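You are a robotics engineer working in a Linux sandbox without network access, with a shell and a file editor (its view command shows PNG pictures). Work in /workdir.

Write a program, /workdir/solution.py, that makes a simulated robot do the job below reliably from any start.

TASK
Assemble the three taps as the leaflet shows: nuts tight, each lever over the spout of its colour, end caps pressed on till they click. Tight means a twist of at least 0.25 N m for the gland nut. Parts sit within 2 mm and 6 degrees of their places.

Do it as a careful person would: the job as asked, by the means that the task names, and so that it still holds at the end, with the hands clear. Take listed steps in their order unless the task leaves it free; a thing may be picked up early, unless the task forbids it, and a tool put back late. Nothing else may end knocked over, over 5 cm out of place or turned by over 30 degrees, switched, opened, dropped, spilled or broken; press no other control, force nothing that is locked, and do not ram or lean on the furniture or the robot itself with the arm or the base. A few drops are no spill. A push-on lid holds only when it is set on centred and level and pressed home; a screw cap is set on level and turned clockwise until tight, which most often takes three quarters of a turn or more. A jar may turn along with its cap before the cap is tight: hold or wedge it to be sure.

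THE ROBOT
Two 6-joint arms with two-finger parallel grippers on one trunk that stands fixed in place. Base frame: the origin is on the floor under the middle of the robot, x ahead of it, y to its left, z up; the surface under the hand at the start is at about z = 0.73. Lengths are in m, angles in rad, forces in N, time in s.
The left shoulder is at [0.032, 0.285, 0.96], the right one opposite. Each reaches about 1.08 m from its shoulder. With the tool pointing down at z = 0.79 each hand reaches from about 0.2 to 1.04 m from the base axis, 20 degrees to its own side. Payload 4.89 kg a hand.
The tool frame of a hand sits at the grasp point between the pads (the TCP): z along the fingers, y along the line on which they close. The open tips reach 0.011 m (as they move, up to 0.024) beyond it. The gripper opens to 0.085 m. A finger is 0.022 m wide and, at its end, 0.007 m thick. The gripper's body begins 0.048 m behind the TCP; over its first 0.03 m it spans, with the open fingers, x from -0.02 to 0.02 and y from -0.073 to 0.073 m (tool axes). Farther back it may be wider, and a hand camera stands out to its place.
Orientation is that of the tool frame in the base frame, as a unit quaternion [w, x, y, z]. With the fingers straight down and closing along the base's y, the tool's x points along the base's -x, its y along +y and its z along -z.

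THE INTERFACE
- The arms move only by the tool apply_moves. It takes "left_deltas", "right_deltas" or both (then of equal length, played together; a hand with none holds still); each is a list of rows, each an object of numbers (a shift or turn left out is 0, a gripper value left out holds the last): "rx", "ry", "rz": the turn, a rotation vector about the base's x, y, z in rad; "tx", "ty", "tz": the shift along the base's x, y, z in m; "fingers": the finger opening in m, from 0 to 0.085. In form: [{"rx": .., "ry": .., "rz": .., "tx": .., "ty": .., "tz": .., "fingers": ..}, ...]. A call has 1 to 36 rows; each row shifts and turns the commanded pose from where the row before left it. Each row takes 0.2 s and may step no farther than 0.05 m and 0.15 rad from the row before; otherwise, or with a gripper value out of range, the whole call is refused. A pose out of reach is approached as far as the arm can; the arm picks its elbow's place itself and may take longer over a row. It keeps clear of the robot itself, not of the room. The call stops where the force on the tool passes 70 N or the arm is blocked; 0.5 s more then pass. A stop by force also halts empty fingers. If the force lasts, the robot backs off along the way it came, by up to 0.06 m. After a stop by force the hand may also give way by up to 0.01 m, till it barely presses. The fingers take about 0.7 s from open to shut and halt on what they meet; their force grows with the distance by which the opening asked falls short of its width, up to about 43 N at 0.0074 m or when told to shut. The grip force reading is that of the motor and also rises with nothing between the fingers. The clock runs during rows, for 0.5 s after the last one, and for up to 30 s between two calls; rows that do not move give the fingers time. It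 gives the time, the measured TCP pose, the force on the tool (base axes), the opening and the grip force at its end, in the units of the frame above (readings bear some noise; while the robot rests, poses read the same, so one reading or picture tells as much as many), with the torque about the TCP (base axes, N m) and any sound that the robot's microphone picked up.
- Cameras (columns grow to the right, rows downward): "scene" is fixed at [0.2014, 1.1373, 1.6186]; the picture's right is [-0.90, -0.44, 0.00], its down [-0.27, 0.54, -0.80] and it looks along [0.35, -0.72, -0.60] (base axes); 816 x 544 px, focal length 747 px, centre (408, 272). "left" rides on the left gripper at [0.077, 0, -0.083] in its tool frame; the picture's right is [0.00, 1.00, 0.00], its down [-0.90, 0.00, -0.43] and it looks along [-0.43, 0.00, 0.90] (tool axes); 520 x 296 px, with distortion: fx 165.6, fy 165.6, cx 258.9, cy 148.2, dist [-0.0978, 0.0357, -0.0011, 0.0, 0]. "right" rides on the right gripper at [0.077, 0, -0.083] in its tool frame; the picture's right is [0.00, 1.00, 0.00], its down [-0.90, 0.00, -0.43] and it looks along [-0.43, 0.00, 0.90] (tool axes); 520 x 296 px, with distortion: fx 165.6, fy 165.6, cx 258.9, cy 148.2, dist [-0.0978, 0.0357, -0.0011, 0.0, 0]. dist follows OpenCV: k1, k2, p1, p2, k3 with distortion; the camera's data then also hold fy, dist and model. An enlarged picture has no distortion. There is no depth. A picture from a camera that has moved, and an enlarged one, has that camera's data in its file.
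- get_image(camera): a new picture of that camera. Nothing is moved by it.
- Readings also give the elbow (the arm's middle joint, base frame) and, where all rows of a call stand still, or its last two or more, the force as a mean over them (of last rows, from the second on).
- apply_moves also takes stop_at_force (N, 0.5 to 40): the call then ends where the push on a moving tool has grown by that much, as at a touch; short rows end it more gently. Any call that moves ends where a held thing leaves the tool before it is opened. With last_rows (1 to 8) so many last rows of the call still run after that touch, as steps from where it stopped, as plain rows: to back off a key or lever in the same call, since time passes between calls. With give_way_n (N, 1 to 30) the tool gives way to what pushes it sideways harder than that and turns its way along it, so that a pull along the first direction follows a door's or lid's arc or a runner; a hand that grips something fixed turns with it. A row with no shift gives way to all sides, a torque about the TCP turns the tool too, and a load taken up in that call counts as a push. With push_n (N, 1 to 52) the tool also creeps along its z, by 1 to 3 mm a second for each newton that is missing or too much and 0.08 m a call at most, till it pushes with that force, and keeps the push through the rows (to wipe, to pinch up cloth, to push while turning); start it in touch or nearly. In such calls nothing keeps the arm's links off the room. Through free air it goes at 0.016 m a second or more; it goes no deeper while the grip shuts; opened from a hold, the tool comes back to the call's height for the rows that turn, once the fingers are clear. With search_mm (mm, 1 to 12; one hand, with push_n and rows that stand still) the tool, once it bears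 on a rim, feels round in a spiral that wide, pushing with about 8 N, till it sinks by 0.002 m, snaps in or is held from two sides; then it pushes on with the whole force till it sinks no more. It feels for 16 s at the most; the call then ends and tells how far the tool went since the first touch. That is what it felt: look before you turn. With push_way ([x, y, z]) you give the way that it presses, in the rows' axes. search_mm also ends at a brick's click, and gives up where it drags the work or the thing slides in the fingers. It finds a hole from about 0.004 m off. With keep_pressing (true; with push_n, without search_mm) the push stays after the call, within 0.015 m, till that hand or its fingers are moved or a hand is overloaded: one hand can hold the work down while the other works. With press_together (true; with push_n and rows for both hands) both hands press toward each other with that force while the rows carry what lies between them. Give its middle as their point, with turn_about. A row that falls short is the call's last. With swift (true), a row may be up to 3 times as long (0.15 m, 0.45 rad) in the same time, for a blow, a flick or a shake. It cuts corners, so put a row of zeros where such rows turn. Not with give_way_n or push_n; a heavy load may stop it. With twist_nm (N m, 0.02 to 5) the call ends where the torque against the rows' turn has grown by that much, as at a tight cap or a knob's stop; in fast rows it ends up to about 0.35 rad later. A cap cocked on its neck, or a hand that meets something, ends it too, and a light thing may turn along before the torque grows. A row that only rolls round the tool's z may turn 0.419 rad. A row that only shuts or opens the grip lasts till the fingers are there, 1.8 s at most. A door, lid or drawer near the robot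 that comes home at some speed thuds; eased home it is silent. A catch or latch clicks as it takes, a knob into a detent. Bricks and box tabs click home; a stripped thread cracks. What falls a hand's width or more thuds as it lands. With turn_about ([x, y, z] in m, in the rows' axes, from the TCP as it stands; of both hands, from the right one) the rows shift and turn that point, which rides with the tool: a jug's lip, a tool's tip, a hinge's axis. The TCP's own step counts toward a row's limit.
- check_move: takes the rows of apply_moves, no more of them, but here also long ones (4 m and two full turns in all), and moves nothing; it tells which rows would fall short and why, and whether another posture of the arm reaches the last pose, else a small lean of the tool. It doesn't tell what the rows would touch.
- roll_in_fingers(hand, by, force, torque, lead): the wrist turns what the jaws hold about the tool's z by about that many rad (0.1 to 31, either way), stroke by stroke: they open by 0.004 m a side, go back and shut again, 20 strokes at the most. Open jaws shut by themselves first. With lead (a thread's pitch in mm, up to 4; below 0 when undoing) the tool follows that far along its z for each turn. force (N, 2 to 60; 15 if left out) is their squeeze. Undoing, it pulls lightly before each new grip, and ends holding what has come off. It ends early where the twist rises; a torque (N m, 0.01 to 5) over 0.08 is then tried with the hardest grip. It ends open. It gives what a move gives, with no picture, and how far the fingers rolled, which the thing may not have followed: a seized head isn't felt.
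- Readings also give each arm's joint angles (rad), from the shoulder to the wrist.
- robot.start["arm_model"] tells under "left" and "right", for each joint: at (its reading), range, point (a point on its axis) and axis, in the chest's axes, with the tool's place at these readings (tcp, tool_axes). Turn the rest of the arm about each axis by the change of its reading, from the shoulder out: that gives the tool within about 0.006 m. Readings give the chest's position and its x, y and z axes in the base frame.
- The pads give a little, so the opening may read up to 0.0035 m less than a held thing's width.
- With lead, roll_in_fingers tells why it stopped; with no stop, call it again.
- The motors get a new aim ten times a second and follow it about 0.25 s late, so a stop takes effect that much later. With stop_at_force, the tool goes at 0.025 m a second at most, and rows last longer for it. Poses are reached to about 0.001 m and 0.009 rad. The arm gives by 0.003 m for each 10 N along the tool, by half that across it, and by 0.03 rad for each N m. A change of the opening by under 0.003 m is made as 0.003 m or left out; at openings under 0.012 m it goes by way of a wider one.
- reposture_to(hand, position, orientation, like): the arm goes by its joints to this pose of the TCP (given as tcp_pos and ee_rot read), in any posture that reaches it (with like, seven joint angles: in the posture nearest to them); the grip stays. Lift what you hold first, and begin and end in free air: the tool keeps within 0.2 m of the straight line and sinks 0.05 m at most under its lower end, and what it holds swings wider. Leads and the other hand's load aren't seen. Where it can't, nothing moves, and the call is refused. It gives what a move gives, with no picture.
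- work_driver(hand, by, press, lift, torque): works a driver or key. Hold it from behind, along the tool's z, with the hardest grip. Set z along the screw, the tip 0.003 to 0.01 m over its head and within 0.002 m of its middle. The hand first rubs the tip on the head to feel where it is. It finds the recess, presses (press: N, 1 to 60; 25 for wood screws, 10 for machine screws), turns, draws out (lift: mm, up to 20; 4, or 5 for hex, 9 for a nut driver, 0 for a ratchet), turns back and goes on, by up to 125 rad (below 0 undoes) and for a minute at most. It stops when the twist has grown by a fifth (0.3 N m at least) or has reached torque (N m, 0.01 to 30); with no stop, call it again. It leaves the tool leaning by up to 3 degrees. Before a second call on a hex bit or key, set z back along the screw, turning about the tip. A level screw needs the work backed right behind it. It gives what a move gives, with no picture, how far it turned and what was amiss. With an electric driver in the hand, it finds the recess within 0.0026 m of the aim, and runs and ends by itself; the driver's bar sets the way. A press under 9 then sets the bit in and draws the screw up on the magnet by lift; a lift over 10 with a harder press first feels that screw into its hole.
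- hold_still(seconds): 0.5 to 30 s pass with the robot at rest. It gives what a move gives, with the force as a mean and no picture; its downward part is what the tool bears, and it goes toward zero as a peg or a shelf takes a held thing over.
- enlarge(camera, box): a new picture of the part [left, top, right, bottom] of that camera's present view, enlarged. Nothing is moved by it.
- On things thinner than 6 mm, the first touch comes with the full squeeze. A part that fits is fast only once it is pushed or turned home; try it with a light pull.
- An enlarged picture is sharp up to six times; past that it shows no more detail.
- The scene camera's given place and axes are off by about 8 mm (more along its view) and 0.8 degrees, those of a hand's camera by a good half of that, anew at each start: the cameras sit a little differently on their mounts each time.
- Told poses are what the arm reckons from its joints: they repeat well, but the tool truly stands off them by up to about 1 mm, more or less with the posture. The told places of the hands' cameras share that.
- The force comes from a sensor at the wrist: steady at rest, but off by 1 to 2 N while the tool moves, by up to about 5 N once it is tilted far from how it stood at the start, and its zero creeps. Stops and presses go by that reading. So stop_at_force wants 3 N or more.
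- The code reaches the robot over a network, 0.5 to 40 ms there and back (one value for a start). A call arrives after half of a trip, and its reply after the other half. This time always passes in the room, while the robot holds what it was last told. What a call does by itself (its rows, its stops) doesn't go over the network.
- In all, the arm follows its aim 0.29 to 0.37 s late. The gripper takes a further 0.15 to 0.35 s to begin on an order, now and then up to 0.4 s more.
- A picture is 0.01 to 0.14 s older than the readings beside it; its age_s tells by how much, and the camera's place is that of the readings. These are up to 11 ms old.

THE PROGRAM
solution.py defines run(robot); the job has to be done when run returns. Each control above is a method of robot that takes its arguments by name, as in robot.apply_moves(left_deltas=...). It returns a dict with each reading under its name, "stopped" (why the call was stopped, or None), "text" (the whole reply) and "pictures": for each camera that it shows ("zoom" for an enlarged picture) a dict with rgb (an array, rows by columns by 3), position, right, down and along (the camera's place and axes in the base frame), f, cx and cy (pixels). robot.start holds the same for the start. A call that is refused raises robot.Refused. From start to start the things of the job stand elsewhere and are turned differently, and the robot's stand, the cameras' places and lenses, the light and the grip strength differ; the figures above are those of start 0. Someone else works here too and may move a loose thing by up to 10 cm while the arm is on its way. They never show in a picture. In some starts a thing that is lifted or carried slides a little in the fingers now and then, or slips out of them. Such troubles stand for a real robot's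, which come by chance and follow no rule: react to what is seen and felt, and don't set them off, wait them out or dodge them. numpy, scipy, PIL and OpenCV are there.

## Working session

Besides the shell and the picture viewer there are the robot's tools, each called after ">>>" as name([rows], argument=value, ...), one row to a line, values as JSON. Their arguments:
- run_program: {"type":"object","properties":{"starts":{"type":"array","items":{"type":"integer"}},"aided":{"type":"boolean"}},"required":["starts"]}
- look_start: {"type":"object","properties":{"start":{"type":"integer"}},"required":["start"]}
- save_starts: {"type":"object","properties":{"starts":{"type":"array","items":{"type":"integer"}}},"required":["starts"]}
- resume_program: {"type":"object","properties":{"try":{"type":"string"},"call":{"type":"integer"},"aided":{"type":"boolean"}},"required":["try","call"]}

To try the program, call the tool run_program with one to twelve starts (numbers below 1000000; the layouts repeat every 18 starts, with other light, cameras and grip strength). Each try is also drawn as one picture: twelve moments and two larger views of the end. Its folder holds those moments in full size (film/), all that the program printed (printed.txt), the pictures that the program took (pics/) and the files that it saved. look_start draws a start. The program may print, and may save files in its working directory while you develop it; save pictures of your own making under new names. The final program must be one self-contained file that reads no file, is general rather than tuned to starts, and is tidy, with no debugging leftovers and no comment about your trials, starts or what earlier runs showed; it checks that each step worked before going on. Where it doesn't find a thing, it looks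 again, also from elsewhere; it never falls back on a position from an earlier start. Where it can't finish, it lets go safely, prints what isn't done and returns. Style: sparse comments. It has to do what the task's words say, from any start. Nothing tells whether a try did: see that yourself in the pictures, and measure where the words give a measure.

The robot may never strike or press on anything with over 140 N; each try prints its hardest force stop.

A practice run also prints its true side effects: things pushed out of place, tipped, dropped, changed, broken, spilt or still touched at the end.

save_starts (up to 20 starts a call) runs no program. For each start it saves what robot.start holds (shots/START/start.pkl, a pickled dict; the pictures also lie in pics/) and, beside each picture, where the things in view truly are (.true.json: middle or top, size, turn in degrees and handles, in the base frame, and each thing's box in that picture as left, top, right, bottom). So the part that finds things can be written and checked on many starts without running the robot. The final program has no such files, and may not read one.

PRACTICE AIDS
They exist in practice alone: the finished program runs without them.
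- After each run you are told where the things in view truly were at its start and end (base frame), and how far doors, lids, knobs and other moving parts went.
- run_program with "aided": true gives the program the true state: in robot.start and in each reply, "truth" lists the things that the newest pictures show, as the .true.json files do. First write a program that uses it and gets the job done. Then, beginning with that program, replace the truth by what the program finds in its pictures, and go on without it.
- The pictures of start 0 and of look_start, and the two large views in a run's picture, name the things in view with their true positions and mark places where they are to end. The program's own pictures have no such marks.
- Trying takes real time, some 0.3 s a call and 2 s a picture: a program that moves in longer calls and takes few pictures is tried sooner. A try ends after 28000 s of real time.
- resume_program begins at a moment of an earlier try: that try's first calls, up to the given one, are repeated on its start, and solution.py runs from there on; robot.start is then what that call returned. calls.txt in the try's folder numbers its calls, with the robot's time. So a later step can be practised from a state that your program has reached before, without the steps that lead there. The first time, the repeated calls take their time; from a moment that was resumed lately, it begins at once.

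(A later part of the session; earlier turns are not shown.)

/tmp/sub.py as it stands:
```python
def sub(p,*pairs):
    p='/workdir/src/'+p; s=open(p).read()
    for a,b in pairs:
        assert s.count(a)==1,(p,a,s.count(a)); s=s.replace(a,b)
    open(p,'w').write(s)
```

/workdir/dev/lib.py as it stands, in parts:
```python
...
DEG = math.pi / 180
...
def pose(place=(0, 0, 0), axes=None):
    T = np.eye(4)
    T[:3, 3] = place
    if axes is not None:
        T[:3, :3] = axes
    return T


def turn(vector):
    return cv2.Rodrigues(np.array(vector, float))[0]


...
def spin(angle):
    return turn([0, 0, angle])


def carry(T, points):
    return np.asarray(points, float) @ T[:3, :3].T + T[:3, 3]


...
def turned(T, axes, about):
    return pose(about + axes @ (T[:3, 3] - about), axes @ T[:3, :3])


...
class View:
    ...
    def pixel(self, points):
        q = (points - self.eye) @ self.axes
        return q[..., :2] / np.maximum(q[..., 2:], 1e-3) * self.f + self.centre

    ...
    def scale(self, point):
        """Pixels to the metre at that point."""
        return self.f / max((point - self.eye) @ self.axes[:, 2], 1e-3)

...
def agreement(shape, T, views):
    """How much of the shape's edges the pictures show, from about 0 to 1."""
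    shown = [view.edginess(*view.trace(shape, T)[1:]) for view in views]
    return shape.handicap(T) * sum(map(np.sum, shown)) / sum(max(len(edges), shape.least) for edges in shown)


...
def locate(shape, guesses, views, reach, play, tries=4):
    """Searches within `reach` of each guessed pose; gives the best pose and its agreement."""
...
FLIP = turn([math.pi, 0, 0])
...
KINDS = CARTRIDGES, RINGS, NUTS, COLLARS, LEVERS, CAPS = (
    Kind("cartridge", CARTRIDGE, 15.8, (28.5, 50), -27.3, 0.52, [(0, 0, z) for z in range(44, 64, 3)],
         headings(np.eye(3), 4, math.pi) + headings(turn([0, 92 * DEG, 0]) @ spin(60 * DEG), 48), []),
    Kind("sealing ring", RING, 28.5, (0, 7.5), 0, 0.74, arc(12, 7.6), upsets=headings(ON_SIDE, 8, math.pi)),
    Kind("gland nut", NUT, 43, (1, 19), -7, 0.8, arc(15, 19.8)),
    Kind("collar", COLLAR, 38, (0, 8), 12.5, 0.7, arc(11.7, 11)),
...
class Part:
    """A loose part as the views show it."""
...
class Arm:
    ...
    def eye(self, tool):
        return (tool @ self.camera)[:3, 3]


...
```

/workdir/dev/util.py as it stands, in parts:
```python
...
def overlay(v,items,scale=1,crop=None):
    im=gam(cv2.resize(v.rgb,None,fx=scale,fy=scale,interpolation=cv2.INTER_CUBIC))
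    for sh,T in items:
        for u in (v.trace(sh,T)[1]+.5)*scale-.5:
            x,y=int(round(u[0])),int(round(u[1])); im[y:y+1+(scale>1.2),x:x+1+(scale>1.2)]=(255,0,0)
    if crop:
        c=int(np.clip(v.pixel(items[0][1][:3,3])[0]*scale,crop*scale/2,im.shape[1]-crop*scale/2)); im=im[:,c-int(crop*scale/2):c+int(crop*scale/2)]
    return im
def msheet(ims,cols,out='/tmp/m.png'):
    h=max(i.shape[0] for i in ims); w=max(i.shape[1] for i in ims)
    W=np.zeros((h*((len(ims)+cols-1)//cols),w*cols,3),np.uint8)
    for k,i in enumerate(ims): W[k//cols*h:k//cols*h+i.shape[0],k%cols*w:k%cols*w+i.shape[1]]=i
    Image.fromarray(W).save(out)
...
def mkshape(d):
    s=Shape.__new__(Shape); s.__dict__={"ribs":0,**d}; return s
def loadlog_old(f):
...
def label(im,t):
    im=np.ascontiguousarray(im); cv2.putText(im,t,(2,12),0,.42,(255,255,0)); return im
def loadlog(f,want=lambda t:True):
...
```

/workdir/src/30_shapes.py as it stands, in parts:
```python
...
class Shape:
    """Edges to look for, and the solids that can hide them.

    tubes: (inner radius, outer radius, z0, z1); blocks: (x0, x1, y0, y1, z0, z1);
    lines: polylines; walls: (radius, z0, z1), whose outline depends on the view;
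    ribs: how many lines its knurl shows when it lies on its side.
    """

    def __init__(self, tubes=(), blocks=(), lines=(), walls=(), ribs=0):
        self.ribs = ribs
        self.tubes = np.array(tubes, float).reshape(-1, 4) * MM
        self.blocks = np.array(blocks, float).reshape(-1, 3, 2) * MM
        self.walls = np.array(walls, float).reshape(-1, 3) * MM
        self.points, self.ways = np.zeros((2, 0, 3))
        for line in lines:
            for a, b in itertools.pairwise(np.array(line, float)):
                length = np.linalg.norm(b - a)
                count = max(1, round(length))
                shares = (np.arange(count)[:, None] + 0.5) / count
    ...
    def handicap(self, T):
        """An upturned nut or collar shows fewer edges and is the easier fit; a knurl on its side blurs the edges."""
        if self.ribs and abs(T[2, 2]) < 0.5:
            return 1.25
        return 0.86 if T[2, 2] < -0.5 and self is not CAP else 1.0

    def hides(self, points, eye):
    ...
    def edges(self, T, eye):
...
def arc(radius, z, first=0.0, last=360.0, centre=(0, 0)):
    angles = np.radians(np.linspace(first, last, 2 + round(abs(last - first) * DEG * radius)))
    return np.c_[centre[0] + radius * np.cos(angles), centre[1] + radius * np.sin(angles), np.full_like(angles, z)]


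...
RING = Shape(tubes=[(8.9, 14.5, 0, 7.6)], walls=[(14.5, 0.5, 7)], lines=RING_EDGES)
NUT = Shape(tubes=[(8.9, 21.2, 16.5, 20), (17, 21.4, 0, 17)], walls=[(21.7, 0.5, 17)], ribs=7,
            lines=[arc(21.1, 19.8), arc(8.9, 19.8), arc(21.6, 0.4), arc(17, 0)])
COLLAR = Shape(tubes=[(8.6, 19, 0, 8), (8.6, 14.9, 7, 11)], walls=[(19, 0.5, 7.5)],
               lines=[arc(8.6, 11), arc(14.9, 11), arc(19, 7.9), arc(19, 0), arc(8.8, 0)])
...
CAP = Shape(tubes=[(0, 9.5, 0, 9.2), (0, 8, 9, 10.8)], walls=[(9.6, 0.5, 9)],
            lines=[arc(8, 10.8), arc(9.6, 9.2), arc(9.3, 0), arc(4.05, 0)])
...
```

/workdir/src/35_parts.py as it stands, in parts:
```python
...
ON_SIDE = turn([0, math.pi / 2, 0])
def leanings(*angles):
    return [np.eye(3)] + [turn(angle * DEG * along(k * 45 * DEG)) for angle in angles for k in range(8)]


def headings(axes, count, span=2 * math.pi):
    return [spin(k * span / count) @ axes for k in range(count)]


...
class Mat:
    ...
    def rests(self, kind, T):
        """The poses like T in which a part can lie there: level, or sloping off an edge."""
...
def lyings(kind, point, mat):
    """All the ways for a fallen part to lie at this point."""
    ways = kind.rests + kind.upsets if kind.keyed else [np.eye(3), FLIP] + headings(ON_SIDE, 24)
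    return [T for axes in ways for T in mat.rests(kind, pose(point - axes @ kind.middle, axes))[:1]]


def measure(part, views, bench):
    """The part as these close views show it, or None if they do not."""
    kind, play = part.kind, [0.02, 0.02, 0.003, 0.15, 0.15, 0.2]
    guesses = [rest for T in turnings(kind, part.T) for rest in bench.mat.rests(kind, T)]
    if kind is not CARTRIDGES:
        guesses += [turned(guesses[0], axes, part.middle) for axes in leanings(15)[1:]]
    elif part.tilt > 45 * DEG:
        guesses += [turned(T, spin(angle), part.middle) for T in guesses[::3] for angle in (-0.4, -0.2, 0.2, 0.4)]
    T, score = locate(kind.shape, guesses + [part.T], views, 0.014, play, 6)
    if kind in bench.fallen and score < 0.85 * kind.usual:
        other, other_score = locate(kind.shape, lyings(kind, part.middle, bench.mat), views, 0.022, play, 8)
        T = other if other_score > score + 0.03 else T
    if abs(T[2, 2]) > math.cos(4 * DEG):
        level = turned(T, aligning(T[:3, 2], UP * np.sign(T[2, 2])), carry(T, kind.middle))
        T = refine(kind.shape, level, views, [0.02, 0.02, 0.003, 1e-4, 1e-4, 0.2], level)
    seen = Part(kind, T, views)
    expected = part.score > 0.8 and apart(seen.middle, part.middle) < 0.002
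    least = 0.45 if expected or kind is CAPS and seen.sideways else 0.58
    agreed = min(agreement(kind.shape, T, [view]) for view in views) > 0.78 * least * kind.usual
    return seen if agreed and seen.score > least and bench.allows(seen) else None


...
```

```bash
cd /workdir; awk '$1>=895 && $1<=1160' runs/044_start331/trace.txt | grep -v "^ *[0-9]* \{6\}\(cartridge\|sealing\|collar\|lever\|end cap\)" | cut -c1-200; echo; awk '$1>=1185 && $1<=1340' runs/044_start320/trace.txt | grep -v "^ *[0-9]* \{6\}\(cartridge\|sealing\|collar\|lever\|end cap\)" | cut -c1-200
```

```text
   903     {'by': 25, 'force': 25, 'torque': 0.4, 'lead': 2} tcp [834.9 176.6 842.9] F [-0.5 -0.7  0.8] o 62.0 g 0 ['fingers rolled: 0.314', 'strokes: 2', 'stopped: the twist at the wrist rose to the 
   917     {'by': 25, 'force': 25, 'torque': 0.4, 'lead': 2} tcp [834.8 176.6 843. ] F [-0.4 -0.4 -0.4] o 62.0 g 0 ['fingers rolled: 0.0', 'strokes: 2', 'stopped: the twist at the wrist rose to the to
   918     {'fingers': 0.062} tcp [834.8 176.6 843. ] F [-0.4 -0.5 -0.5] o 62.0 g 0 
   920   seated 1 off [ 0.2 -0.4 -1. ] rot [-0.6 -1.   0. ] s0.92 through 0.18
   920 MOUNT gland nut 2  real 2186 cpu 242
   925   measured gland nut [690.  299.  748.8] tilt0 yaw-180 s0.79 w0.51 sh0.71 [0.66, 0.61] moved 2.2 
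   925   pick left facing -15 pitch 0 open 56 cost 0.01
   933     {'stop_at_force': 5} tcp [690.2 298.8 763.3] F [-0.2 -1.1 -0.1] o 56.2 g 0 
   935     {'fingers': 0.0} tcp [690.  299.1 763.5] F [-0.3 -1.   0.2] o 42.9 g 28 
   936     {'stop_at_force': 12} z 751.0 F [ 0.1 -0.8 -0.3] o 42.9 g 28 
   938   held [-3.7 -1.7 28.1] d [-3.6 -1.7  3.5] tilt 26.7 score 0.56
   938   low [689.9 298.9 810. ] short 269
   945   tap True off [-0.5 -0.1  0. ] rot [-0.  0. -0.] score 0.67
   945   held [-3.6 -1.6 27.8] d [ 0.1  0.1 -0.4] tilt 26.8 score 0.47
   945 TROUBLE Trouble('the gland nut has slid in the fingers') 
   947     {'seconds': 1} z 916.5 F [-1.  -0.1 -0.3] o 42.9 g 29 
   957     {'stop_at_force': 4} z 742.9 F [-1.   0.7 -0.5] o 42.9 g 29 ['stopped in row 16 (left hand): touch']
   958     {'fingers': 0.056} z 742.9 F [-0.8  0.7  0.2] o 56.2 g 0 
   960   unloaded [680.4 129.6 769.3]
   965   seated FAIL 2 off [ 2.6 -1.4  3.4] rot [ 0.6  2.2 -0. ] s0.31 through -9.00
   965 SEARCH [680.4 129.6 769.3] 0
   974 parts: 10 mat [798.2 176.3] [350.7 917.6] leaflet [-260.  210.]
   974 MOUNT gland nut 2  real 2350 cpu 278
   974 TROUBLE Missing('no further gland nut is to be seen') 
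  1008   seated FAIL 2 off [ 2.7 -1.3  2.1] rot [ 0.5  1.8 -0. ] s0.31 through -9.00
  1008 SURVEY 1
  1076 parts: 12 mat [797.9 176.2] [351.1 919. ] leaflet [-260.  210.]
  1076      gland nut [667.5 134.5 747.2] tilt0 yaw-0 s0.89 w0.53 sh0.76
  1076 MOUNT gland nut 2  real 3440 cpu 530
  1113   measured gland nut [667.5 134.6 748.4] tilt0 yaw0 s0.81 w0.54 sh0.74 [0.74, 0.58] moved 0.0 
  1113   pick left facing -30 pitch 0 open 56 cost 0.01
  1119     {'stop_at_force': 5} tcp [667.9 134.5 762.3] F [-0.7 -0.3  0.7] o 56.2 g 0 
  1122     {'fingers': 0.0} tcp [668.  134.6 762.5] F [-1.   0.   0.9] o 42.9 g 28 
  1123     {'stop_at_force': 12} z 750.7 F [-0.7 -0.6  0. ] o 42.9 g 29 
  1125   held [ 0.8 -1.9 24. ] d [ 0.4 -1.9 -0. ] tilt 0.2 score 0.55
  1125   low [667.9 134.3 809.3] short 173
  1130   tap True off [-0.6 -0.1 -0. ] rot [-0.   0.  -0.2] score 0.59
  1130   held [ 0.7 -1.8 24.2] d [-0.1  0.   0.2] tilt 1.2 score 0.53
  1138     {'stop_at_force': 5.0} foot [ 0.4 -0.5  8.8] F [-0.1 -0.3  1.5] o 42.9 g 29 ['stopped in row 16 (left hand): touch']
  1140     {'push_n': 8} foot [ 0.3 -0.5  8.6] F [ 0.4 -0.8  7.7] o 42.9 g 28 
  1146     {'push_n': 8, 'search_mm': 3} foot [-2.8 -1.8  8.7] F [0.  0.3 1.2] o 42.5 g 28 ['the left tool went since the first touch: [-0.0032, -0.0019, 0.0002]', 'stopped in row 5 (left hand): it sa
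  1149     {'stop_at_force': 15} foot [-2.6 -2.  60. ] F [-0.8 -1.  -0.8] o 42.5 g 28 
  1149   held [-4.1 -1.6 27. ] d [-4.7  0.2  2.9] tilt 27.6 score 0.53
  1155   tap True off [2.1 0.4 0. ] rot [ 0.  -0.   0.1] score 0.56
  1155   held [-3.9 -1.7 26.7] d [ 0.1 -0.1 -0.3] tilt 27.8 score 0.43
  1155 TROUBLE Trouble('the gland nut has slid in the fingers') 
  1157     {'seconds': 1} z 917.0 F [-1.1 -0.1 -0.9] o 42.5 g 28 

  1185     move z 915.2 F [-0.4  0.5  0.2] o 51.6 g 0 ['heard: thud']
  1187     {'fingers': 0.0} z 915.3 F [-0.5  0.   0.1] o 0.0 g 27 
  1187 DROPPED gland nut [759.4 215.2 939.5]
  1187 TROUBLE Trouble('the left arm was stopped: practice drop') 
  1188     {'seconds': 1} z 915.3 F [-0.6  0.6 -0.1] o 0.0 g 27 
  1190     {'fingers': 0.056} z 915.3 F [-0.1  0.  -0.5] o 56.0 g 0 
  1192   unloaded [759.4 215.2 939.5]
  1192 SEARCH [759.4 215.2 939.5] 0
  1199 parts: 12 mat [759. 195.] [350.4 920.1] leaflet [-190.  280.]
  1199      gland nut [706.3 222.5 749.9] tilt9 yaw180 s0.96 w0.39 sh1.63
  1199 MOUNT gland nut 2  real 3076 cpu 424
  1232   measured gland nut [704.6 220.7 754.9] tilt21 yaw-180 s0.68 w0.50 sh0.94 [0.55, 0.54] moved 1.9 
  1232   pick left facing 2 pitch 9 open 56 cost 0.34
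  1242     {'stop_at_force': 5} tcp [693.9 220.  766.6] F [-0.2  0.   0.7] o 56.0 g 0 
  1244     {'fingers': 0.0} tcp [693.8 220.1 766.6] F [-0.4  0.7  0.2] o 42.8 g 32 
  1245     {'stop_at_force': 12} z 757.6 F [-0.3  0.1 -1.2] o 42.8 g 32 
  1247   held [-15.   -0.2  26.6] d [-5.4 -0.2  3.1] tilt 34.8 score 0.53
  1252   held [-14.5  -0.3  29.4] d [ 0.5 -0.1  2.8] tilt 30.8 score 0.49
  1256     {'stop_at_force': 4} z 737.8 F [ 1.5 -3.   1. ] o 42.8 g 32 ['stopped in row 5 (left hand): touch']
  1257     {'fingers': 0.056} z 737.8 F [ 1.4 -3.   1.3] o 55.6 g 0 
  1258   set down left gland nut [633.2 243.7 747.4] tilt0 yaw-77 s1.00 w0.46 sh0.83
  1263   measured gland nut [634.  246.5 748.3] tilt0 yaw-77 s0.82 w0.48 sh0.50 [0.67, 0.65] moved 2.9 
  1263   pick left facing -15 pitch 0 open 56 cost 0.00
  1269     {'stop_at_force': 5} tcp [634.2 246.8 763.4] F [ 0.2  0.1 -0.2] o 55.6 g 0 
  1271     {'fingers': 0.0} tcp [634.1 246.7 763.6] F [ 0.1 -0.1 -0.1] o 42.8 g 32 
  1273     {'stop_at_force': 12} z 749.8 F [-0.5 -0.6 -0.8] o 42.8 g 33 
  1274   held [ 0.4 -0.4 25.6] d [ 0.2 -0.4  0.4] tilt 0.6 score 0.59
  1274   low [633.9 246.6 809.3] short 218
  1280   tap True off [0.2 0.9 0. ] rot [ 0.  -0.  -0.3] score 0.67
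  1280   held [ 0.2 -0.4 25.8] d [-0.1 -0.   0.2] tilt 0.5 score 0.50
  1290     {'stop_at_force': 5.0} foot [0.2 0.1 8.4] F [ 0.2 -0.1  0.9] o 42.8 g 32 ['stopped in row 16 (left hand): touch']
  1291     {'push_n': 8} foot [0.2 0.  8.4] F [-0.8  0.1  6.1] o 42.8 g 33 
  1299     {'push_n': 8, 'search_mm': 3} foot [-1.2  1.7  8.7] F [ 0.7 -1.7  0.7] o 42.4 g 32 ['the left tool went since the first touch: [-0.0019, 0.0021, 0.0001]', 'stopped in row 5 (left hand): it 
  1302     {'stop_at_force': 15} foot [-1.7  1.7 59.8] F [ 0.3  0.2 -0.7] o 42.4 g 32 
  1302   held [ 0.1 -0.4 25.5] d [-0.1 -0.  -0.2] tilt 0.7 score 0.48
  1305   tap True off [ 0.1 -0.4  0. ] rot [-0.  -0.  -0.4] score 0.67
  1305   held [-1.3 -0.3 23.7] d [-1.4  0.1 -1.8] tilt 26.3 score 0.55
  1305 TROUBLE Trouble('the gland nut has slid in the fingers') 
  1308     {'seconds': 1} foot [ 1.9  0.  91.8] F [ 0.  -0.2 -0.6] o 42.4 g 32 
  1317     {'stop_at_force': 4} z 747.4 F [ 0.9 -1.6  1.2] o 42.4 g 32 ['stopped in row 16 (left hand): touch']
  1319     {'fingers': 0.056} z 747.5 F [ 0.6 -1.7  0.8] o 56.8 g 0 
  1320   unloaded [644.1 143.6 769.2]
  1325   seated FAIL 2 off [ 1.6  1.3 -5. ] rot [ 0.3  0.  -0. ] s0.30 through -9.00
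  1325 SEARCH [644.1 143.6 769.2] 1
  1334 parts: 11 mat [759. 195.] [350.4 920.1] leaflet [-190.  280.]
  1334 MOUNT gland nut 2  real 3448 cpu 478
  1334 TROUBLE Missing('no further gland nut is to be seen') 
```

```bash
cd /workdir; cat dev/show.py
```

```text
import sys,re; sys.path.insert(0,'/workdir/dev')
from util import *
run,pat=sys.argv[1:3]; a=int(sys.argv[3]) if len(sys.argv)>3 else 0; n=int(sys.argv[4]) if len(sys.argv)>4 else 12
L=loadlog(glob.glob(f'/workdir/runs/{run}*/log.pkl')[0],lambda t:re.search(pat,t))
ims=[]
for k,(t,s,T,vs) in enumerate(L):
    for v in vs: ims.append((k,t,s,T,v))
print(len(L),len(ims))
ims=[label(overlay(v,[(s,T)],1,330),f'{k} {t}') for k,t,s,T,v in (ims[a:a+n] if a+n else ims[a:])]
msheet(ims,4)
```

```bash
cd /workdir; python3 - <<'EOF'
import sys; sys.path.insert(0,'/workdir/dev')
from remeasure import *
ims=[]
for s in (320,321,326,329,331):
    log=loadlog(f'/workdir/runs/044_start{s}/log.pkl',lambda t:t.startswith('measure gland'))
    for k,(tag,sh,T,vs) in enumerate(log):
        p=Part(NUTS,T,vs)
        if p.score<0.93 and len(ims)<24:
            v=vs[-1]; uv=v.pixel(p.middle); h=int(0.03*v.scale(p.middle))
            im=cv2.getRectSubPix(overlay(v,[(NUT,T)],1),(2*h,2*h),tuple(map(float,uv)))
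            ims.append(label(cv2.resize(im,(220,220),interpolation=cv2.INTER_AREA),'%d/%d t%.0f s%.2f w%.2f'%(s,k,p.tilt/DEG,p.score,p.warmth)))
msheet(ims,6)
EOF
```

```text
(no output)
```

View /tmp/m.png

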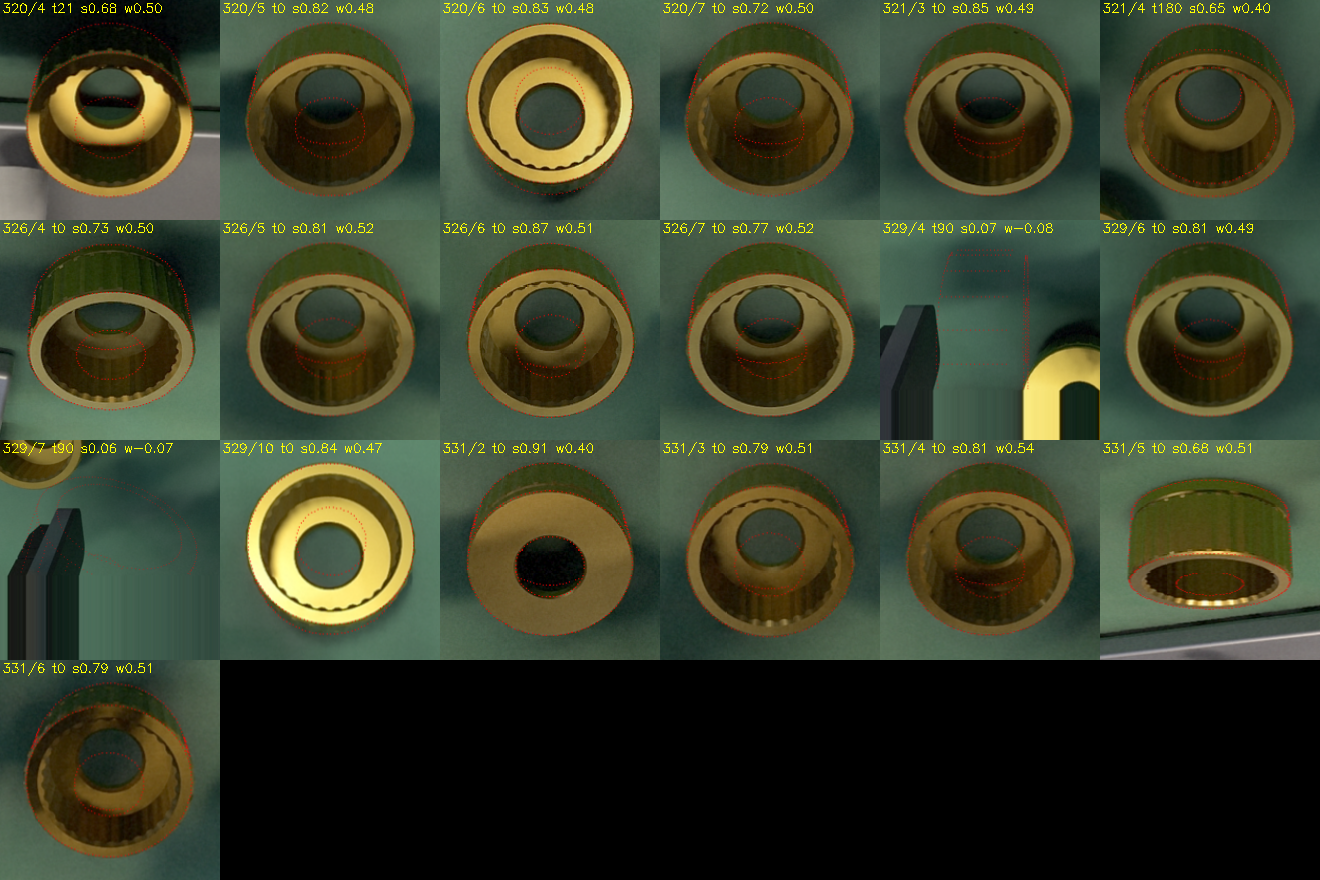

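```bash
cd /workdir; cat > /tmp/nutgeo.py <<'EOF'
import sys; sys.path.insert(0,'/workdir/dev')
from remeasure import *
UPT=[(320,5),(320,6),(320,7),(321,3),(321,4),(326,4),(326,5),(326,6),(326,7),(329,6),(329,10),(331,3),(331,4),(331,6)]
logs={s:loadlog(f'/workdir/runs/044_start{s}/log.pkl',lambda t:t.startswith('measure gland')) for s in {s for s,_ in UPT}}
outer=Shape(tubes=[(0,21.4,0,20)],walls=[(21.7,0.5,17)],lines=[arc(21.1,19.8),arc(21.6,0.4)])
data=[]
for s,k in UPT:
    tag,sh,T,vs=logs[s][k]; m=carry(T,NUTS.middle)
    g=pose(m-FLIP@NUTS.middle,FLIP)
    T,sc=locate(outer,[g],vs,0.003,[0.02,0.02,0.003,1e-3,1e-3,.1]); data.append((T,vs)); print(s,k,T[:3,3]*1000,round(float(sc),2))
def scan(rs,zs,tubes):
    M=np.zeros((len(zs),len(rs)))
    for i,z in enumerate(zs):
        for j,r in enumerate(rs):
            sh=Shape(tubes=tubes(r,z),lines=[arc(r,z)]); sh.least=5; sh.handicap=lambda T:1
            M[i,j]=np.mean([agreement(sh,T,vs) for T,vs in data])
    print('   ',rs)
    for z,row in zip(zs,M): print(z,row)
scan(np.arange(16,22.3,.4),[0,0.5],lambda r,z:[])
scan(np.arange(8,10,.3),[15,16,17,18,19,20],lambda r,z:[(18,21.4,0,17)])
scan(np.arange(15.5,19.3,.4),[15,16,17,18],lambda r,z:[(19.4,21.4,0,17)])
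EOF
python3 /tmp/nutgeo.py
```

```text
320 5 [634.68 245.87 756.82] 0.7
320 6 [630.52 140.93 757.57] 0.72
320 7 [630.73 141.85 757.26] 0.67
321 3 [672.11 403.18 756.35] 0.72
321 4 [665.04 379.34 756.87] 0.69
326 4 [551.55 480.21 756.92] 0.67
326 5 [657.68 559.95 757.09] 0.68
326 6 [569.52 569.68 756.87] 0.67
326 7 [664.9  569.41 757.24] 0.62
329 6 [778.91 411.89 757.33] 0.7
329 10 [732.58 372.86 757.15] 0.73
331 3 [690.75 298.99 757.44] 0.65
331 4 [667.89 134.32 757.13] 0.71
331 6 [667.92 132.54 757.06] 0.67
    [16.  16.4 16.8 17.2 17.6 18.  18.4 18.8 19.2 19.6 20.  20.4 20.8 21.2 21.6 22. ]
0 [0.18 0.25 0.3  0.37 0.51 0.71 0.81 0.64 0.32 0.08 0.13 0.4  0.69 0.86 0.82 0.64]
0.5 [0.16 0.25 0.33 0.37 0.45 0.65 0.79 0.65 0.38 0.14 0.13 0.35 0.63 0.83 0.82 0.68]
    [8.  8.3 8.6 8.9 9.2 9.5 9.8]
15 [0.29 0.34 0.42 0.53 0.64 0.73 0.74]
16 [0.3  0.35 0.43 0.54 0.67 0.78 0.83]
17 [0.32 0.4  0.49 0.58 0.66 0.76 0.82]
18 [0.35 0.45 0.53 0.6  0.67 0.73 0.76]
19 [0.38 0.48 0.55 0.6  0.65 0.71 0.73]
20 [0.36 0.47 0.55 0.6  0.63 0.66 0.69]
    [15.5 15.9 16.3 16.7 17.1 17.5 17.9 18.3 18.7 19.1]
15 [0.31 0.35 0.42 0.49 0.47 0.32 0.16 0.08 0.08 0.1 ]
16 [0.3  0.3  0.35 0.46 0.53 0.47 0.3  0.14 0.07 0.08]
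17 [0.31 0.3  0.31 0.38 0.48 0.52 0.45 0.29 0.16 0.09]
18 [0.31 0.31 0.3  0.34 0.41 0.47 0.48 0.41 0.29 0.2 ]
```

```bash
cd /workdir; cat >> /tmp/nutgeo.py <<'EOF'
print()
scan(np.arange(9.2,10.8,.2),[16,16.5,17],lambda r,z:[(18,21.4,0,17)])
ups=[]
for s in (320,321,326,329,331):
    for tag,sh,T,vs in logs[s]:
        if Part(NUTS,T,vs).score>0.9 and T[2,2]>.99: ups.append((T,vs))
upt=data; data=ups
scan(np.arange(8,10.6,.2),[19.8],lambda r,z:[])
EOF
python3 /tmp/nutgeo.py | tail -8
```

```text
18 [0.31 0.31 0.3  0.34 0.41 0.47 0.48 0.41 0.29 0.2 ]

    [ 9.2  9.4  9.6  9.8 10.  10.2 10.4 10.6 10.8]
16 [0.67 0.75 0.81 0.83 0.8  0.73 0.62 0.49 0.37]
16.5 [0.66 0.74 0.81 0.84 0.82 0.77 0.66 0.54 0.4 ]
17 [0.66 0.72 0.78 0.82 0.82 0.78 0.69 0.57 0.45]
    [ 8.   8.2  8.4  8.6  8.8  9.   9.2  9.4  9.6  9.8 10.  10.2 10.4]
19.8 [0.23 0.39 0.58 0.73 0.83 0.88 0.89 0.87 0.82 0.71 0.52 0.3  0.14]
```

```bash
cd /workdir; cat > /tmp/ed4.py <<'EOF'
import sys; sys.path.insert(0,'/tmp')
from sub import sub
sub('30_shapes.py',
('''NUT = Shape(tubes=[(8.9, 21.2, 16.5, 20), (17, 21.4, 0, 17)], walls=[(21.7, 0.5, 17)], ribs=7,
            lines=[arc(21.1, 19.8), arc(8.9, 19.8), arc(21.6, 0.4), arc(17, 0)])''',
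'''NUT = Shape(tubes=[(9.1, 21.2, 16.5, 20), (17.4, 21.4, 0, 17)], walls=[(21.7, 0.5, 17)], ribs=7,
            lines=[arc(21.1, 19.8), arc(9.1, 19.8), arc(21.6, 0.4), arc(18.35, 0), arc(9.8, 16.5)])'''))
EOF
python3 /tmp/ed4.py; dev/build.sh dev/trace.py; cat > /tmp/flip.py <<'EOF'
import sys; sys.path.insert(0,'/workdir/dev')
from remeasure import *
name=sys.argv[1]; kind=next(K for K in KINDS if name in K.name)
rows=[]
for run in sorted(glob.glob('/workdir/runs/'+sys.argv[2])):
    try: log=loadlog(run+'/log.pkl',lambda t:t=='measure '+kind.name)
    except Exception: continue
    for k,(tag,sh,T,vs) in enumerate(log):
        if abs(T[2,2])<.85: continue
        m=carry(T,kind.middle); out=[]
        gs=[T,turned(T,turn(math.pi*T[:3,1]),m)]
        if T[2,2]<0: gs=gs[::-1]
        for g in gs:
            o,sc=locate(kind.shape,[g],vs,0.004,[0.02,0.02,0.003,.15,.15,.2]); out.append(sc/kind.usual/kind.shape.handicap(o))
        rows.append((out[1]/out[0],run[-12:],k,*out,T[2,2]<0))
rows.sort()
print(len(rows))
for r in rows[:2]+rows[-int(sys.argv[3]):]: print('%.2f %s %d up %.2f flipped %.2f was flipped %s'%r)
EOF
python3 /tmp/flip.py nut '04[34]_start*' 26
```

```text
109
0.28 043_start300 2 up 1.01 flipped 0.28 was flipped False
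0.32 044_start326 0 up 1.06 flipped 0.34 was flipped False
0.51 044_start329 7 up 1.05 flipped 0.54 was flipped False
0.51 044_start320 1 up 1.08 flipped 0.56 was flipped False
0.51 044_start328 1 up 1.11 flipped 0.57 was flipped False
0.51 044_start324 4 up 0.99 flipped 0.51 was flipped False
0.52 044_start320 2 up 1.08 flipped 0.56 was flipped False
0.52 043_start310 2 up 1.09 flipped 0.57 was flipped False
0.53 044_start329 3 up 1.07 flipped 0.57 was flipped False
0.54 044_start327 1 up 1.05 flipped 0.56 was flipped False
1.08 044_start329 4 up 0.96 flipped 1.03 was flipped False
1.16 044_start326 6 up 0.87 flipped 1.01 was flipped False
1.17 044_start321 3 up 0.89 flipped 1.04 was flipped False
1.20 044_start331 6 up 0.80 flipped 0.96 was flipped False
1.20 044_start320 5 up 0.83 flipped 1.00 was flipped False
1.21 044_start331 3 up 0.81 flipped 0.98 was flipped False
1.21 044_start328 5 up 0.80 flipped 0.97 was flipped False
1.21 044_start326 7 up 0.80 flipped 0.97 was flipped False
1.21 044_start331 4 up 0.83 flipped 1.00 was flipped False
1.21 044_start329 5 up 0.84 flipped 1.01 was flipped False
1.22 044_start331 5 up 0.66 flipped 0.80 was flipped False
1.22 044_start320 6 up 0.85 flipped 1.04 was flipped False
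1.22 044_start329 8 up 0.85 flipped 1.03 was flipped False
1.23 044_start326 5 up 0.84 flipped 1.03 was flipped False
1.28 044_start320 7 up 0.76 flipped 0.97 was flipped False
1.31 044_start326 4 up 0.76 flipped 0.99 was flipped False
1.34 044_start321 4 up 0.75 flipped 1.01 was flipped True
1.41 044_start320 4 up 0.65 flipped 0.91 was flipped False
```

```bash
cd /workdir; python3 /tmp/flip.py collar '0[234]*_start*' 22; python3 /tmp/flip.py cap '0[34]*_start*' 14
```

```text
474
0.35 025_start168 4 up 1.11 flipped 0.38 was flipped False
0.61 025_start186 3 up 0.89 flipped 0.54 was flipped False
0.88 044_start328 4 up 1.20 flipped 1.06 was flipped False
0.89 027_start224 2 up 1.11 flipped 0.98 was flipped False
0.90 032_start249 3 up 1.03 flipped 0.92 was flipped False
0.91 032_start242 2 up 1.09 flipped 0.99 was flipped False
0.94 044_start322 5 up 1.14 flipped 1.06 was flipped False
1.28 028_start219 4 up 0.77 flipped 0.99 was flipped True
1.29 028_start219 10 up 0.50 flipped 0.65 was flipped True
1.32 028_start219 2 up 0.49 flipped 0.65 was flipped True
1.32 028_start219 6 up 0.75 flipped 0.99 was flipped True
1.34 028_start219 9 up 0.50 flipped 0.67 was flipped True
1.36 029_start219 3 up 0.83 flipped 1.13 was flipped True
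1.38 029_start219 2 up 0.80 flipped 1.10 was flipped True
1.39 029_start219 1 up 0.78 flipped 1.08 was flipped True
1.47 028_start219 7 up 0.75 flipped 1.10 was flipped True
1.48 028_start219 5 up 0.73 flipped 1.08 was flipped True
1.48 029_start219 4 up 0.72 flipped 1.07 was flipped True
1.53 028_start219 1 up 0.66 flipped 1.01 was flipped True
1.60 029_start219 0 up 0.62 flipped 0.99 was flipped True
1.63 028_start219 8 up 0.55 flipped 0.90 was flipped True
1.64 028_start219 3 up 0.57 flipped 0.93 was flipped True
1.66 028_start219 0 up 0.61 flipped 1.01 was flipped True
1.71 027_start219 5 up 0.63 flipped 1.08 was flipped True
135
0.48 032_start251 0 up 0.82 flipped 0.39 was flipped False
0.49 033_start287 0 up 0.74 flipped 0.36 was flipped False
0.73 032_start256 2 up 0.87 flipped 0.64 was flipped False
0.73 033_start273 2 up 0.86 flipped 0.63 was flipped False
0.73 042_start284 2 up 0.72 flipped 0.53 was flipped False
0.74 033_start285 2 up 0.85 flipped 0.63 was flipped False
0.75 043_start308 2 up 0.67 flipped 0.50 was flipped False
0.75 032_start245 2 up 0.86 flipped 0.64 was flipped False
0.75 032_start241 2 up 0.83 flipped 0.62 was flipped False
0.88 031_start219 0 up 0.53 flipped 0.47 was flipped False
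1.19 032_start251 5 up 0.60 flipped 0.71 was flipped True
1.21 032_start242 2 up 0.60 flipped 0.73 was flipped True
1.22 032_start242 3 up 0.77 flipped 0.94 was flipped True
1.28 043_start309 3 up 0.66 flipped 0.84 was flipped True
1.30 032_start251 4 up 0.68 flipped 0.87 was flipped True
1.31 032_start251 3 up 0.67 flipped 0.88 was flipped True
```

```bash
cd /workdir; cat > /tmp/ed5.py <<'EOF'
import sys; sys.path.insert(0,'/tmp')
from sub import sub
sub('30_shapes.py',
('''    ribs: how many lines its knurl shows when it lies on its side.
    """

    def __init__(self, tubes=(), blocks=(), lines=(), walls=(), ribs=0):
        self.ribs = ribs
''','''    ribs: how many lines its knurl shows when it lies on its side;
    odds: what a fit counts on its side and upturned, as that is a harder or an easier one than upright.
    """

    def __init__(self, tubes=(), blocks=(), lines=(), walls=(), ribs=0, odds=(1, 1)):
        self.ribs, self.odds = ribs, odds
'''),
('''        """An upturned nut or collar shows fewer edges and is the easier fit; a knurl on its side blurs the edges."""
        if self.ribs and abs(T[2, 2]) < 0.5:
            return 1.25
        return 0.86 if T[2, 2] < -0.5 and self is not CAP else 1.0
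''','''        return 1 if T[2, 2] > 0.5 else self.odds[int(T[2, 2] < -0.5)]
'''),
("walls=[(21.7, 0.5, 17)], ribs=7,","walls=[(21.7, 0.5, 17)], ribs=7, odds=(1.25, 1.05),"),
("walls=[(19, 0.5, 7.5)],","walls=[(19, 0.5, 7.5)], odds=(1, 0.89),"))
sub('35_parts.py',
('''    ways = kind.rests + kind.upsets if kind.keyed else [np.eye(3), FLIP] + headings(ON_SIDE, 24)
    return [T for axes in ways for T in mat.rests(kind, pose(point - axes @ kind.middle, axes))[:1]]
''','''    ways = kind.rests + kind.upsets if kind.keyed else [np.eye(3), *kind.upsets[:1], *headings(ON_SIDE, 48)]
    return [mat.rests(kind, pose(point - axes @ kind.middle, axes))[0] for axes in ways]
'''),
('''    if kind is not CARTRIDGES:
        guesses += [turned(guesses[0], axes, part.middle) for axes in leanings(15)[1:]]
    elif part.tilt > 45 * DEG:
        guesses += [turned(T, spin(angle), part.middle) for T in guesses[::3] for angle in (-0.4, -0.2, 0.2, 0.4)]
''','''    if part.sideways and kind is not CAPS:
        guesses += [turned(T, spin(side * angle), part.middle) for T in guesses[::3 if kind is CARTRIDGES else 1]
                    for side in SIGNS for angle in (0.1, 0.2, 0.4)]
    if kind is not CARTRIDGES:
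        guesses += [turned(guesses[0], axes, part.middle) for axes in leanings(15)[1:]]
'''))
EOF
python3 /tmp/ed5.py; dev/build.sh dev/trace.py; sed -i 's/{"ribs":0,\*\*d}/{"ribs":0,"odds":(1,1),**d}/' dev/util.py
awk '$1>=1425' runs/044_start322/trace.txt | grep -v "^ *[0-9]* \{6\}\(cartridge\|sealing\|lever\|end cap\)" | cut -c1-180;  python3 dev/show.py 044_start322 'measure collar' -8 8
```

```text
  1438   measured collar [675.9  89.3 743.5] tilt0 yaw40 s1.01 w-0.10 sh1.76 [0.67, 0.74] moved 1.4 
  1438   pick left facing -30 pitch 0 open 51 cost 0.00
  1443     {'stop_at_force': 5} tcp [675.9  89.9 762.8] F [ 1.3 -1.  -0.4] o 50.8 g 0 
  1444     {'fingers': 0.0} tcp [675.9  89.9 762.8] F [ 1.6 -0.8 -0.5] o 38.2 g 37 
  1446     {'stop_at_force': 12} z 749.4 F [ 0.7 -0.2 -1.6] o 38.2 g 36 
  1447   held [-0.5  0.6 25. ] d [-0.3  0.6  0.2] tilt 0.2 score 0.73
  1447   low [675.8  89.  800.1] short 191
  1453   tap True off [-0.6 -0.5 -0.1] rot [0.  0.  0.1] score 0.54
  1453   held [-0.6  0.6 25.2] d [-0.1  0.   0.2] tilt 0.2 score 0.72
  1460     {'stop_at_force': 5.0} foot [ 0.9 -0.1 18.3] F [ 2.4 -0.2 -1.3] o 38.2 g 37 ['stopped in row 13 (left hand): touch']
  1462     {'push_n': 8} foot [ 0.9 -0.5 12. ] F [ 4.2 -1.3  6.4] o 38.2 g 37 
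  1464     {'push_n': 8} foot [ 0.9 -0.5 12. ] F [ 3.8 -1.4  8.5] o 38.2 g 37 
  1465     {'fingers': 0.051} foot [ 0.9 -0.5 12. ] F [ 1.  -1.  -0.4] o 50.8 g 0 
  1467   seated 1 off [ 0.9 -0.1  0.1] rot [0.  0.3 0. ] s1.15 through 0.20
  1467 MOUNT collar 2  real 3556 cpu 429
  1475   measured collar [759.9  37.3 752.6] tilt31 yaw-0 s1.14 w-0.08 sh1.88 [0.84, 0.73] moved 2.7 
  1475   DRAG left collar [759.9  37.3 752.6] tilt31 yaw-0 s1.14 w-0.08 sh1.88 z [   0.    0. -100.] facing -30 shift [-84.3  50.1   0. ]
  1482     {'stop_at_force': 5} tcp [749.   35.4 794.6] F [ 0.9 -0.5  0.4] o 0.0 g 29 
  1484     {'stop_at_force': 4} tcp [749.2  35.3 779.6] F [ 0.8 -0.4  0. ] o 0.0 g 29 
  1492     {'push_n': 6} tcp [668.4  84.3 762. ] F [ 6.3 -4.7  6.5] o 0.0 g 27 
  1493   dragged collar [679.5  86.7 743. ] tilt0 yaw4 s1.14 w-0.08 sh1.88
  1496   measured collar [691.6  97.1 745.6] tilt90 yaw-17 s0.11 w-0.09 sh1.15 [-0.0, 0.16] moved 13.8 FAIL
  1496 TROUBLE Missing('the collar is not where it was', array([0.7, 0.1, 0.7])) 
  1496 SEARCH [679.5  86.7 743. ] 0
  1506 parts: 14 mat [802.5 194.2] [349.7 918.2] leaflet [-260.  210.]
  1506      collar [753.9 194.3 756.7] tilt59 yaw179 s0.88 w0.05 sh1.14
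  1506      collar [755.2 289.6 756.9] tilt59 yaw179 s0.86 w0.05 sh1.09
  1506      collar [754.5 224.3 756.6] tilt59 yaw179 s0.84 w0.06 sh1.17
  1506      collar [755.8 321.4 757.1] tilt59 yaw179 s0.84 w0.05 sh1.10
  1506      collar [616.3  73.  748.7] tilt98 yaw179 s0.75 w0.06 sh1.04
  1506      collar [857.4 274.9 755.1] tilt0 yaw-0 s0.69 w0.04 sh0.68
  1506      collar [615.5  30.5 748.8] tilt98 yaw179 s0.66 w0.06 sh1.10
  1506      collar [797.6 179.7 770. ] tilt91 yaw67 s0.57 w0.27 sh0.52
  1506 MOUNT collar 2  real 3772 cpu 465
  1506 TROUBLE Missing('the collar cannot be taken where it lies', array([0.8, 0.2, 0.8])) 
  1506 SEARCH [753.9 194.3 756.7] 1
  1544 parts: 15 mat [802.5 194.2] [349.7 918.2] leaflet [-260.  210.]
  1544      collar [755.2 289.6 756.9] tilt59 yaw179 s0.86 w0.05 sh1.09
  1544      collar [855.4 107.  755.1] tilt0 yaw-0 s0.82 w0.05 sh0.68
  1544      collar [787.8 278.4 770.2] tilt83 yaw89 s0.76 w0.05 sh0.67
  1544      collar [616.3  73.  748.7] tilt98 yaw179 s0.75 w0.06 sh1.04
  1544      collar [788.2 110.8 769.6] tilt92 yaw90 s0.69 w0.06 sh0.69
  1544      collar [857.4 274.9 755.1] tilt0 yaw-0 s0.69 w0.04 sh0.68
  1544      collar [615.5  30.5 748.8] tilt98 yaw179 s0.66 w0.06 sh1.10
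  1544      collar [797.6 179.7 770. ] tilt91 yaw67 s0.57 w0.27 sh0.52
  1544 MOUNT collar 2  real 4020 cpu 509
  1579   measured collar [771.1 291.3 769.7] tilt90 yaw-77 s0.31 w0.08 sh1.93 [0.29, 0.12] moved 22.1 FAIL
  1579 TROUBLE Missing('the collar is not where it was', array([0.8, 0.3, 0.8])) 
  1579 SEARCH [755.2 289.6 756.9] 2
  1590 parts: 16 mat [802.5 194.2] [349.7 918.2] leaflet [-260.  210.]
  1590      collar [855.4 107.  755.1] tilt0 yaw-0 s0.82 w0.05 sh0.68
  1590      collar [627.1 408.7 757.2] tilt85 yaw-1 s0.79 w0.07 sh1.18
  1590      collar [802.5 300.2 770.2] tilt83 yaw90 s0.77 w0.05 sh0.27
  1590      collar [788.2 110.8 769.6] tilt92 yaw90 s0.69 w0.06 sh0.69
  1590      collar [857.4 274.9 755.1] tilt0 yaw-0 s0.69 w0.04 sh0.68
  1590      collar [625.7 371.2 749.4] tilt84 yaw-0 s0.67 w0.06 sh1.15
  1590      collar [615.5  30.5 748.8] tilt98 yaw179 s0.66 w0.06 sh1.10
  1590      collar [858.3 206.8 755.1] tilt0 yaw-0 s0.64 w0.05 sh0.90
  1590      collar [792.7 206.5 768.2] tilt90 yaw-91 s0.60 w0.06 sh0.54
  1590 MOUNT collar 2  real 4259 cpu 553
  1624   measured collar [624.6 391.1 760.2] tilt90 yaw13 s0.16 w-0.01 sh0.99 [0.12, 0.1] moved 22.9 FAIL
  1624 TROUBLE Missing('the collar is not where it was', array([0.6, 0.4, 0.8])) 
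  1632   seated FAIL 2 off [-1.3 -0.7 -1.5] rot [-0.1  0.2 -0. ] s0.32 through -9.00
  1632 SURVEY 1
  1699 parts: 26 mat [801.  193.8] [349.2 919.6] leaflet [-250.  220.]
  1699      collar [781.1  28.8 756. ] tilt58 yaw-91 s0.90 w0.00 sh1.44
  1699      collar [753.1 191.7 756.3] tilt59 yaw179 s0.89 w0.05 sh1.23
  1699      collar [855.4 107.  755.1] tilt0 yaw-0 s0.82 w0.05 sh0.68
  1699      collar [802.5 300.2 770.2] tilt83 yaw90 s0.77 w0.05 sh0.27
  1699      collar [734.2 664.  750.4] tilt80 yaw-91 s0.76 w0.06 sh1.01
  1699      collar [856.5  24.8 760.2] tilt58 yaw89 s0.75 w-0.04 sh1.09
  1699      collar [566.2 397.3 748.9] tilt89 yaw-177 s0.72 w0.06 sh0.97
  1699      collar [788.2 110.8 769.6] tilt92 yaw90 s0.69 w0.06 sh0.69
  1699      collar [857.4 274.9 755.1] tilt0 yaw-0 s0.69 w0.04 sh0.68
  1699      collar [572.  360.8 750.1] tilt90 yaw1 s0.68 w0.06 sh0.94
  1699      collar [618.9 278.3 750.3] tilt101 yaw179 s0.66 w0.06 sh1.10
  1699      collar [858.3 206.8 755.1] tilt0 yaw-0 s0.64 w0.05 sh0.90
  1699      collar [614.7  67.9 750.3] tilt101 yaw179 s0.62 w0.06 sh1.07
  1699      collar [ 610.7 -186.   750.1] tilt101 yaw179 s0.61 w-0.04 sh1.74
  1699      collar [ 566.8 -324.2  748.7] tilt91 yaw-17 s0.60 w0.00 sh0.99
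  1699      collar [792.7 206.5 768.2] tilt90 yaw-91 s0.60 w0.06 sh0.54
  1699      collar [546.7 117.6 748.8] tilt88 yaw-135 s0.58 w0.06 sh0.91
  1699      collar [ 558.6 -156.7  748.8] tilt89 yaw-68 s0.57 w-0.01 sh0.98
  1699      collar [1075.1  -64.7  746.8] tilt99 yaw69 s0.56 w0.07 sh1.21
  1699      collar [532.2 527.7 748.9] tilt90 yaw111 s0.56 w0.06 sh0.85
  1699 FINISH [4, 4, 3] real 4801 cpu 796
9 18
```

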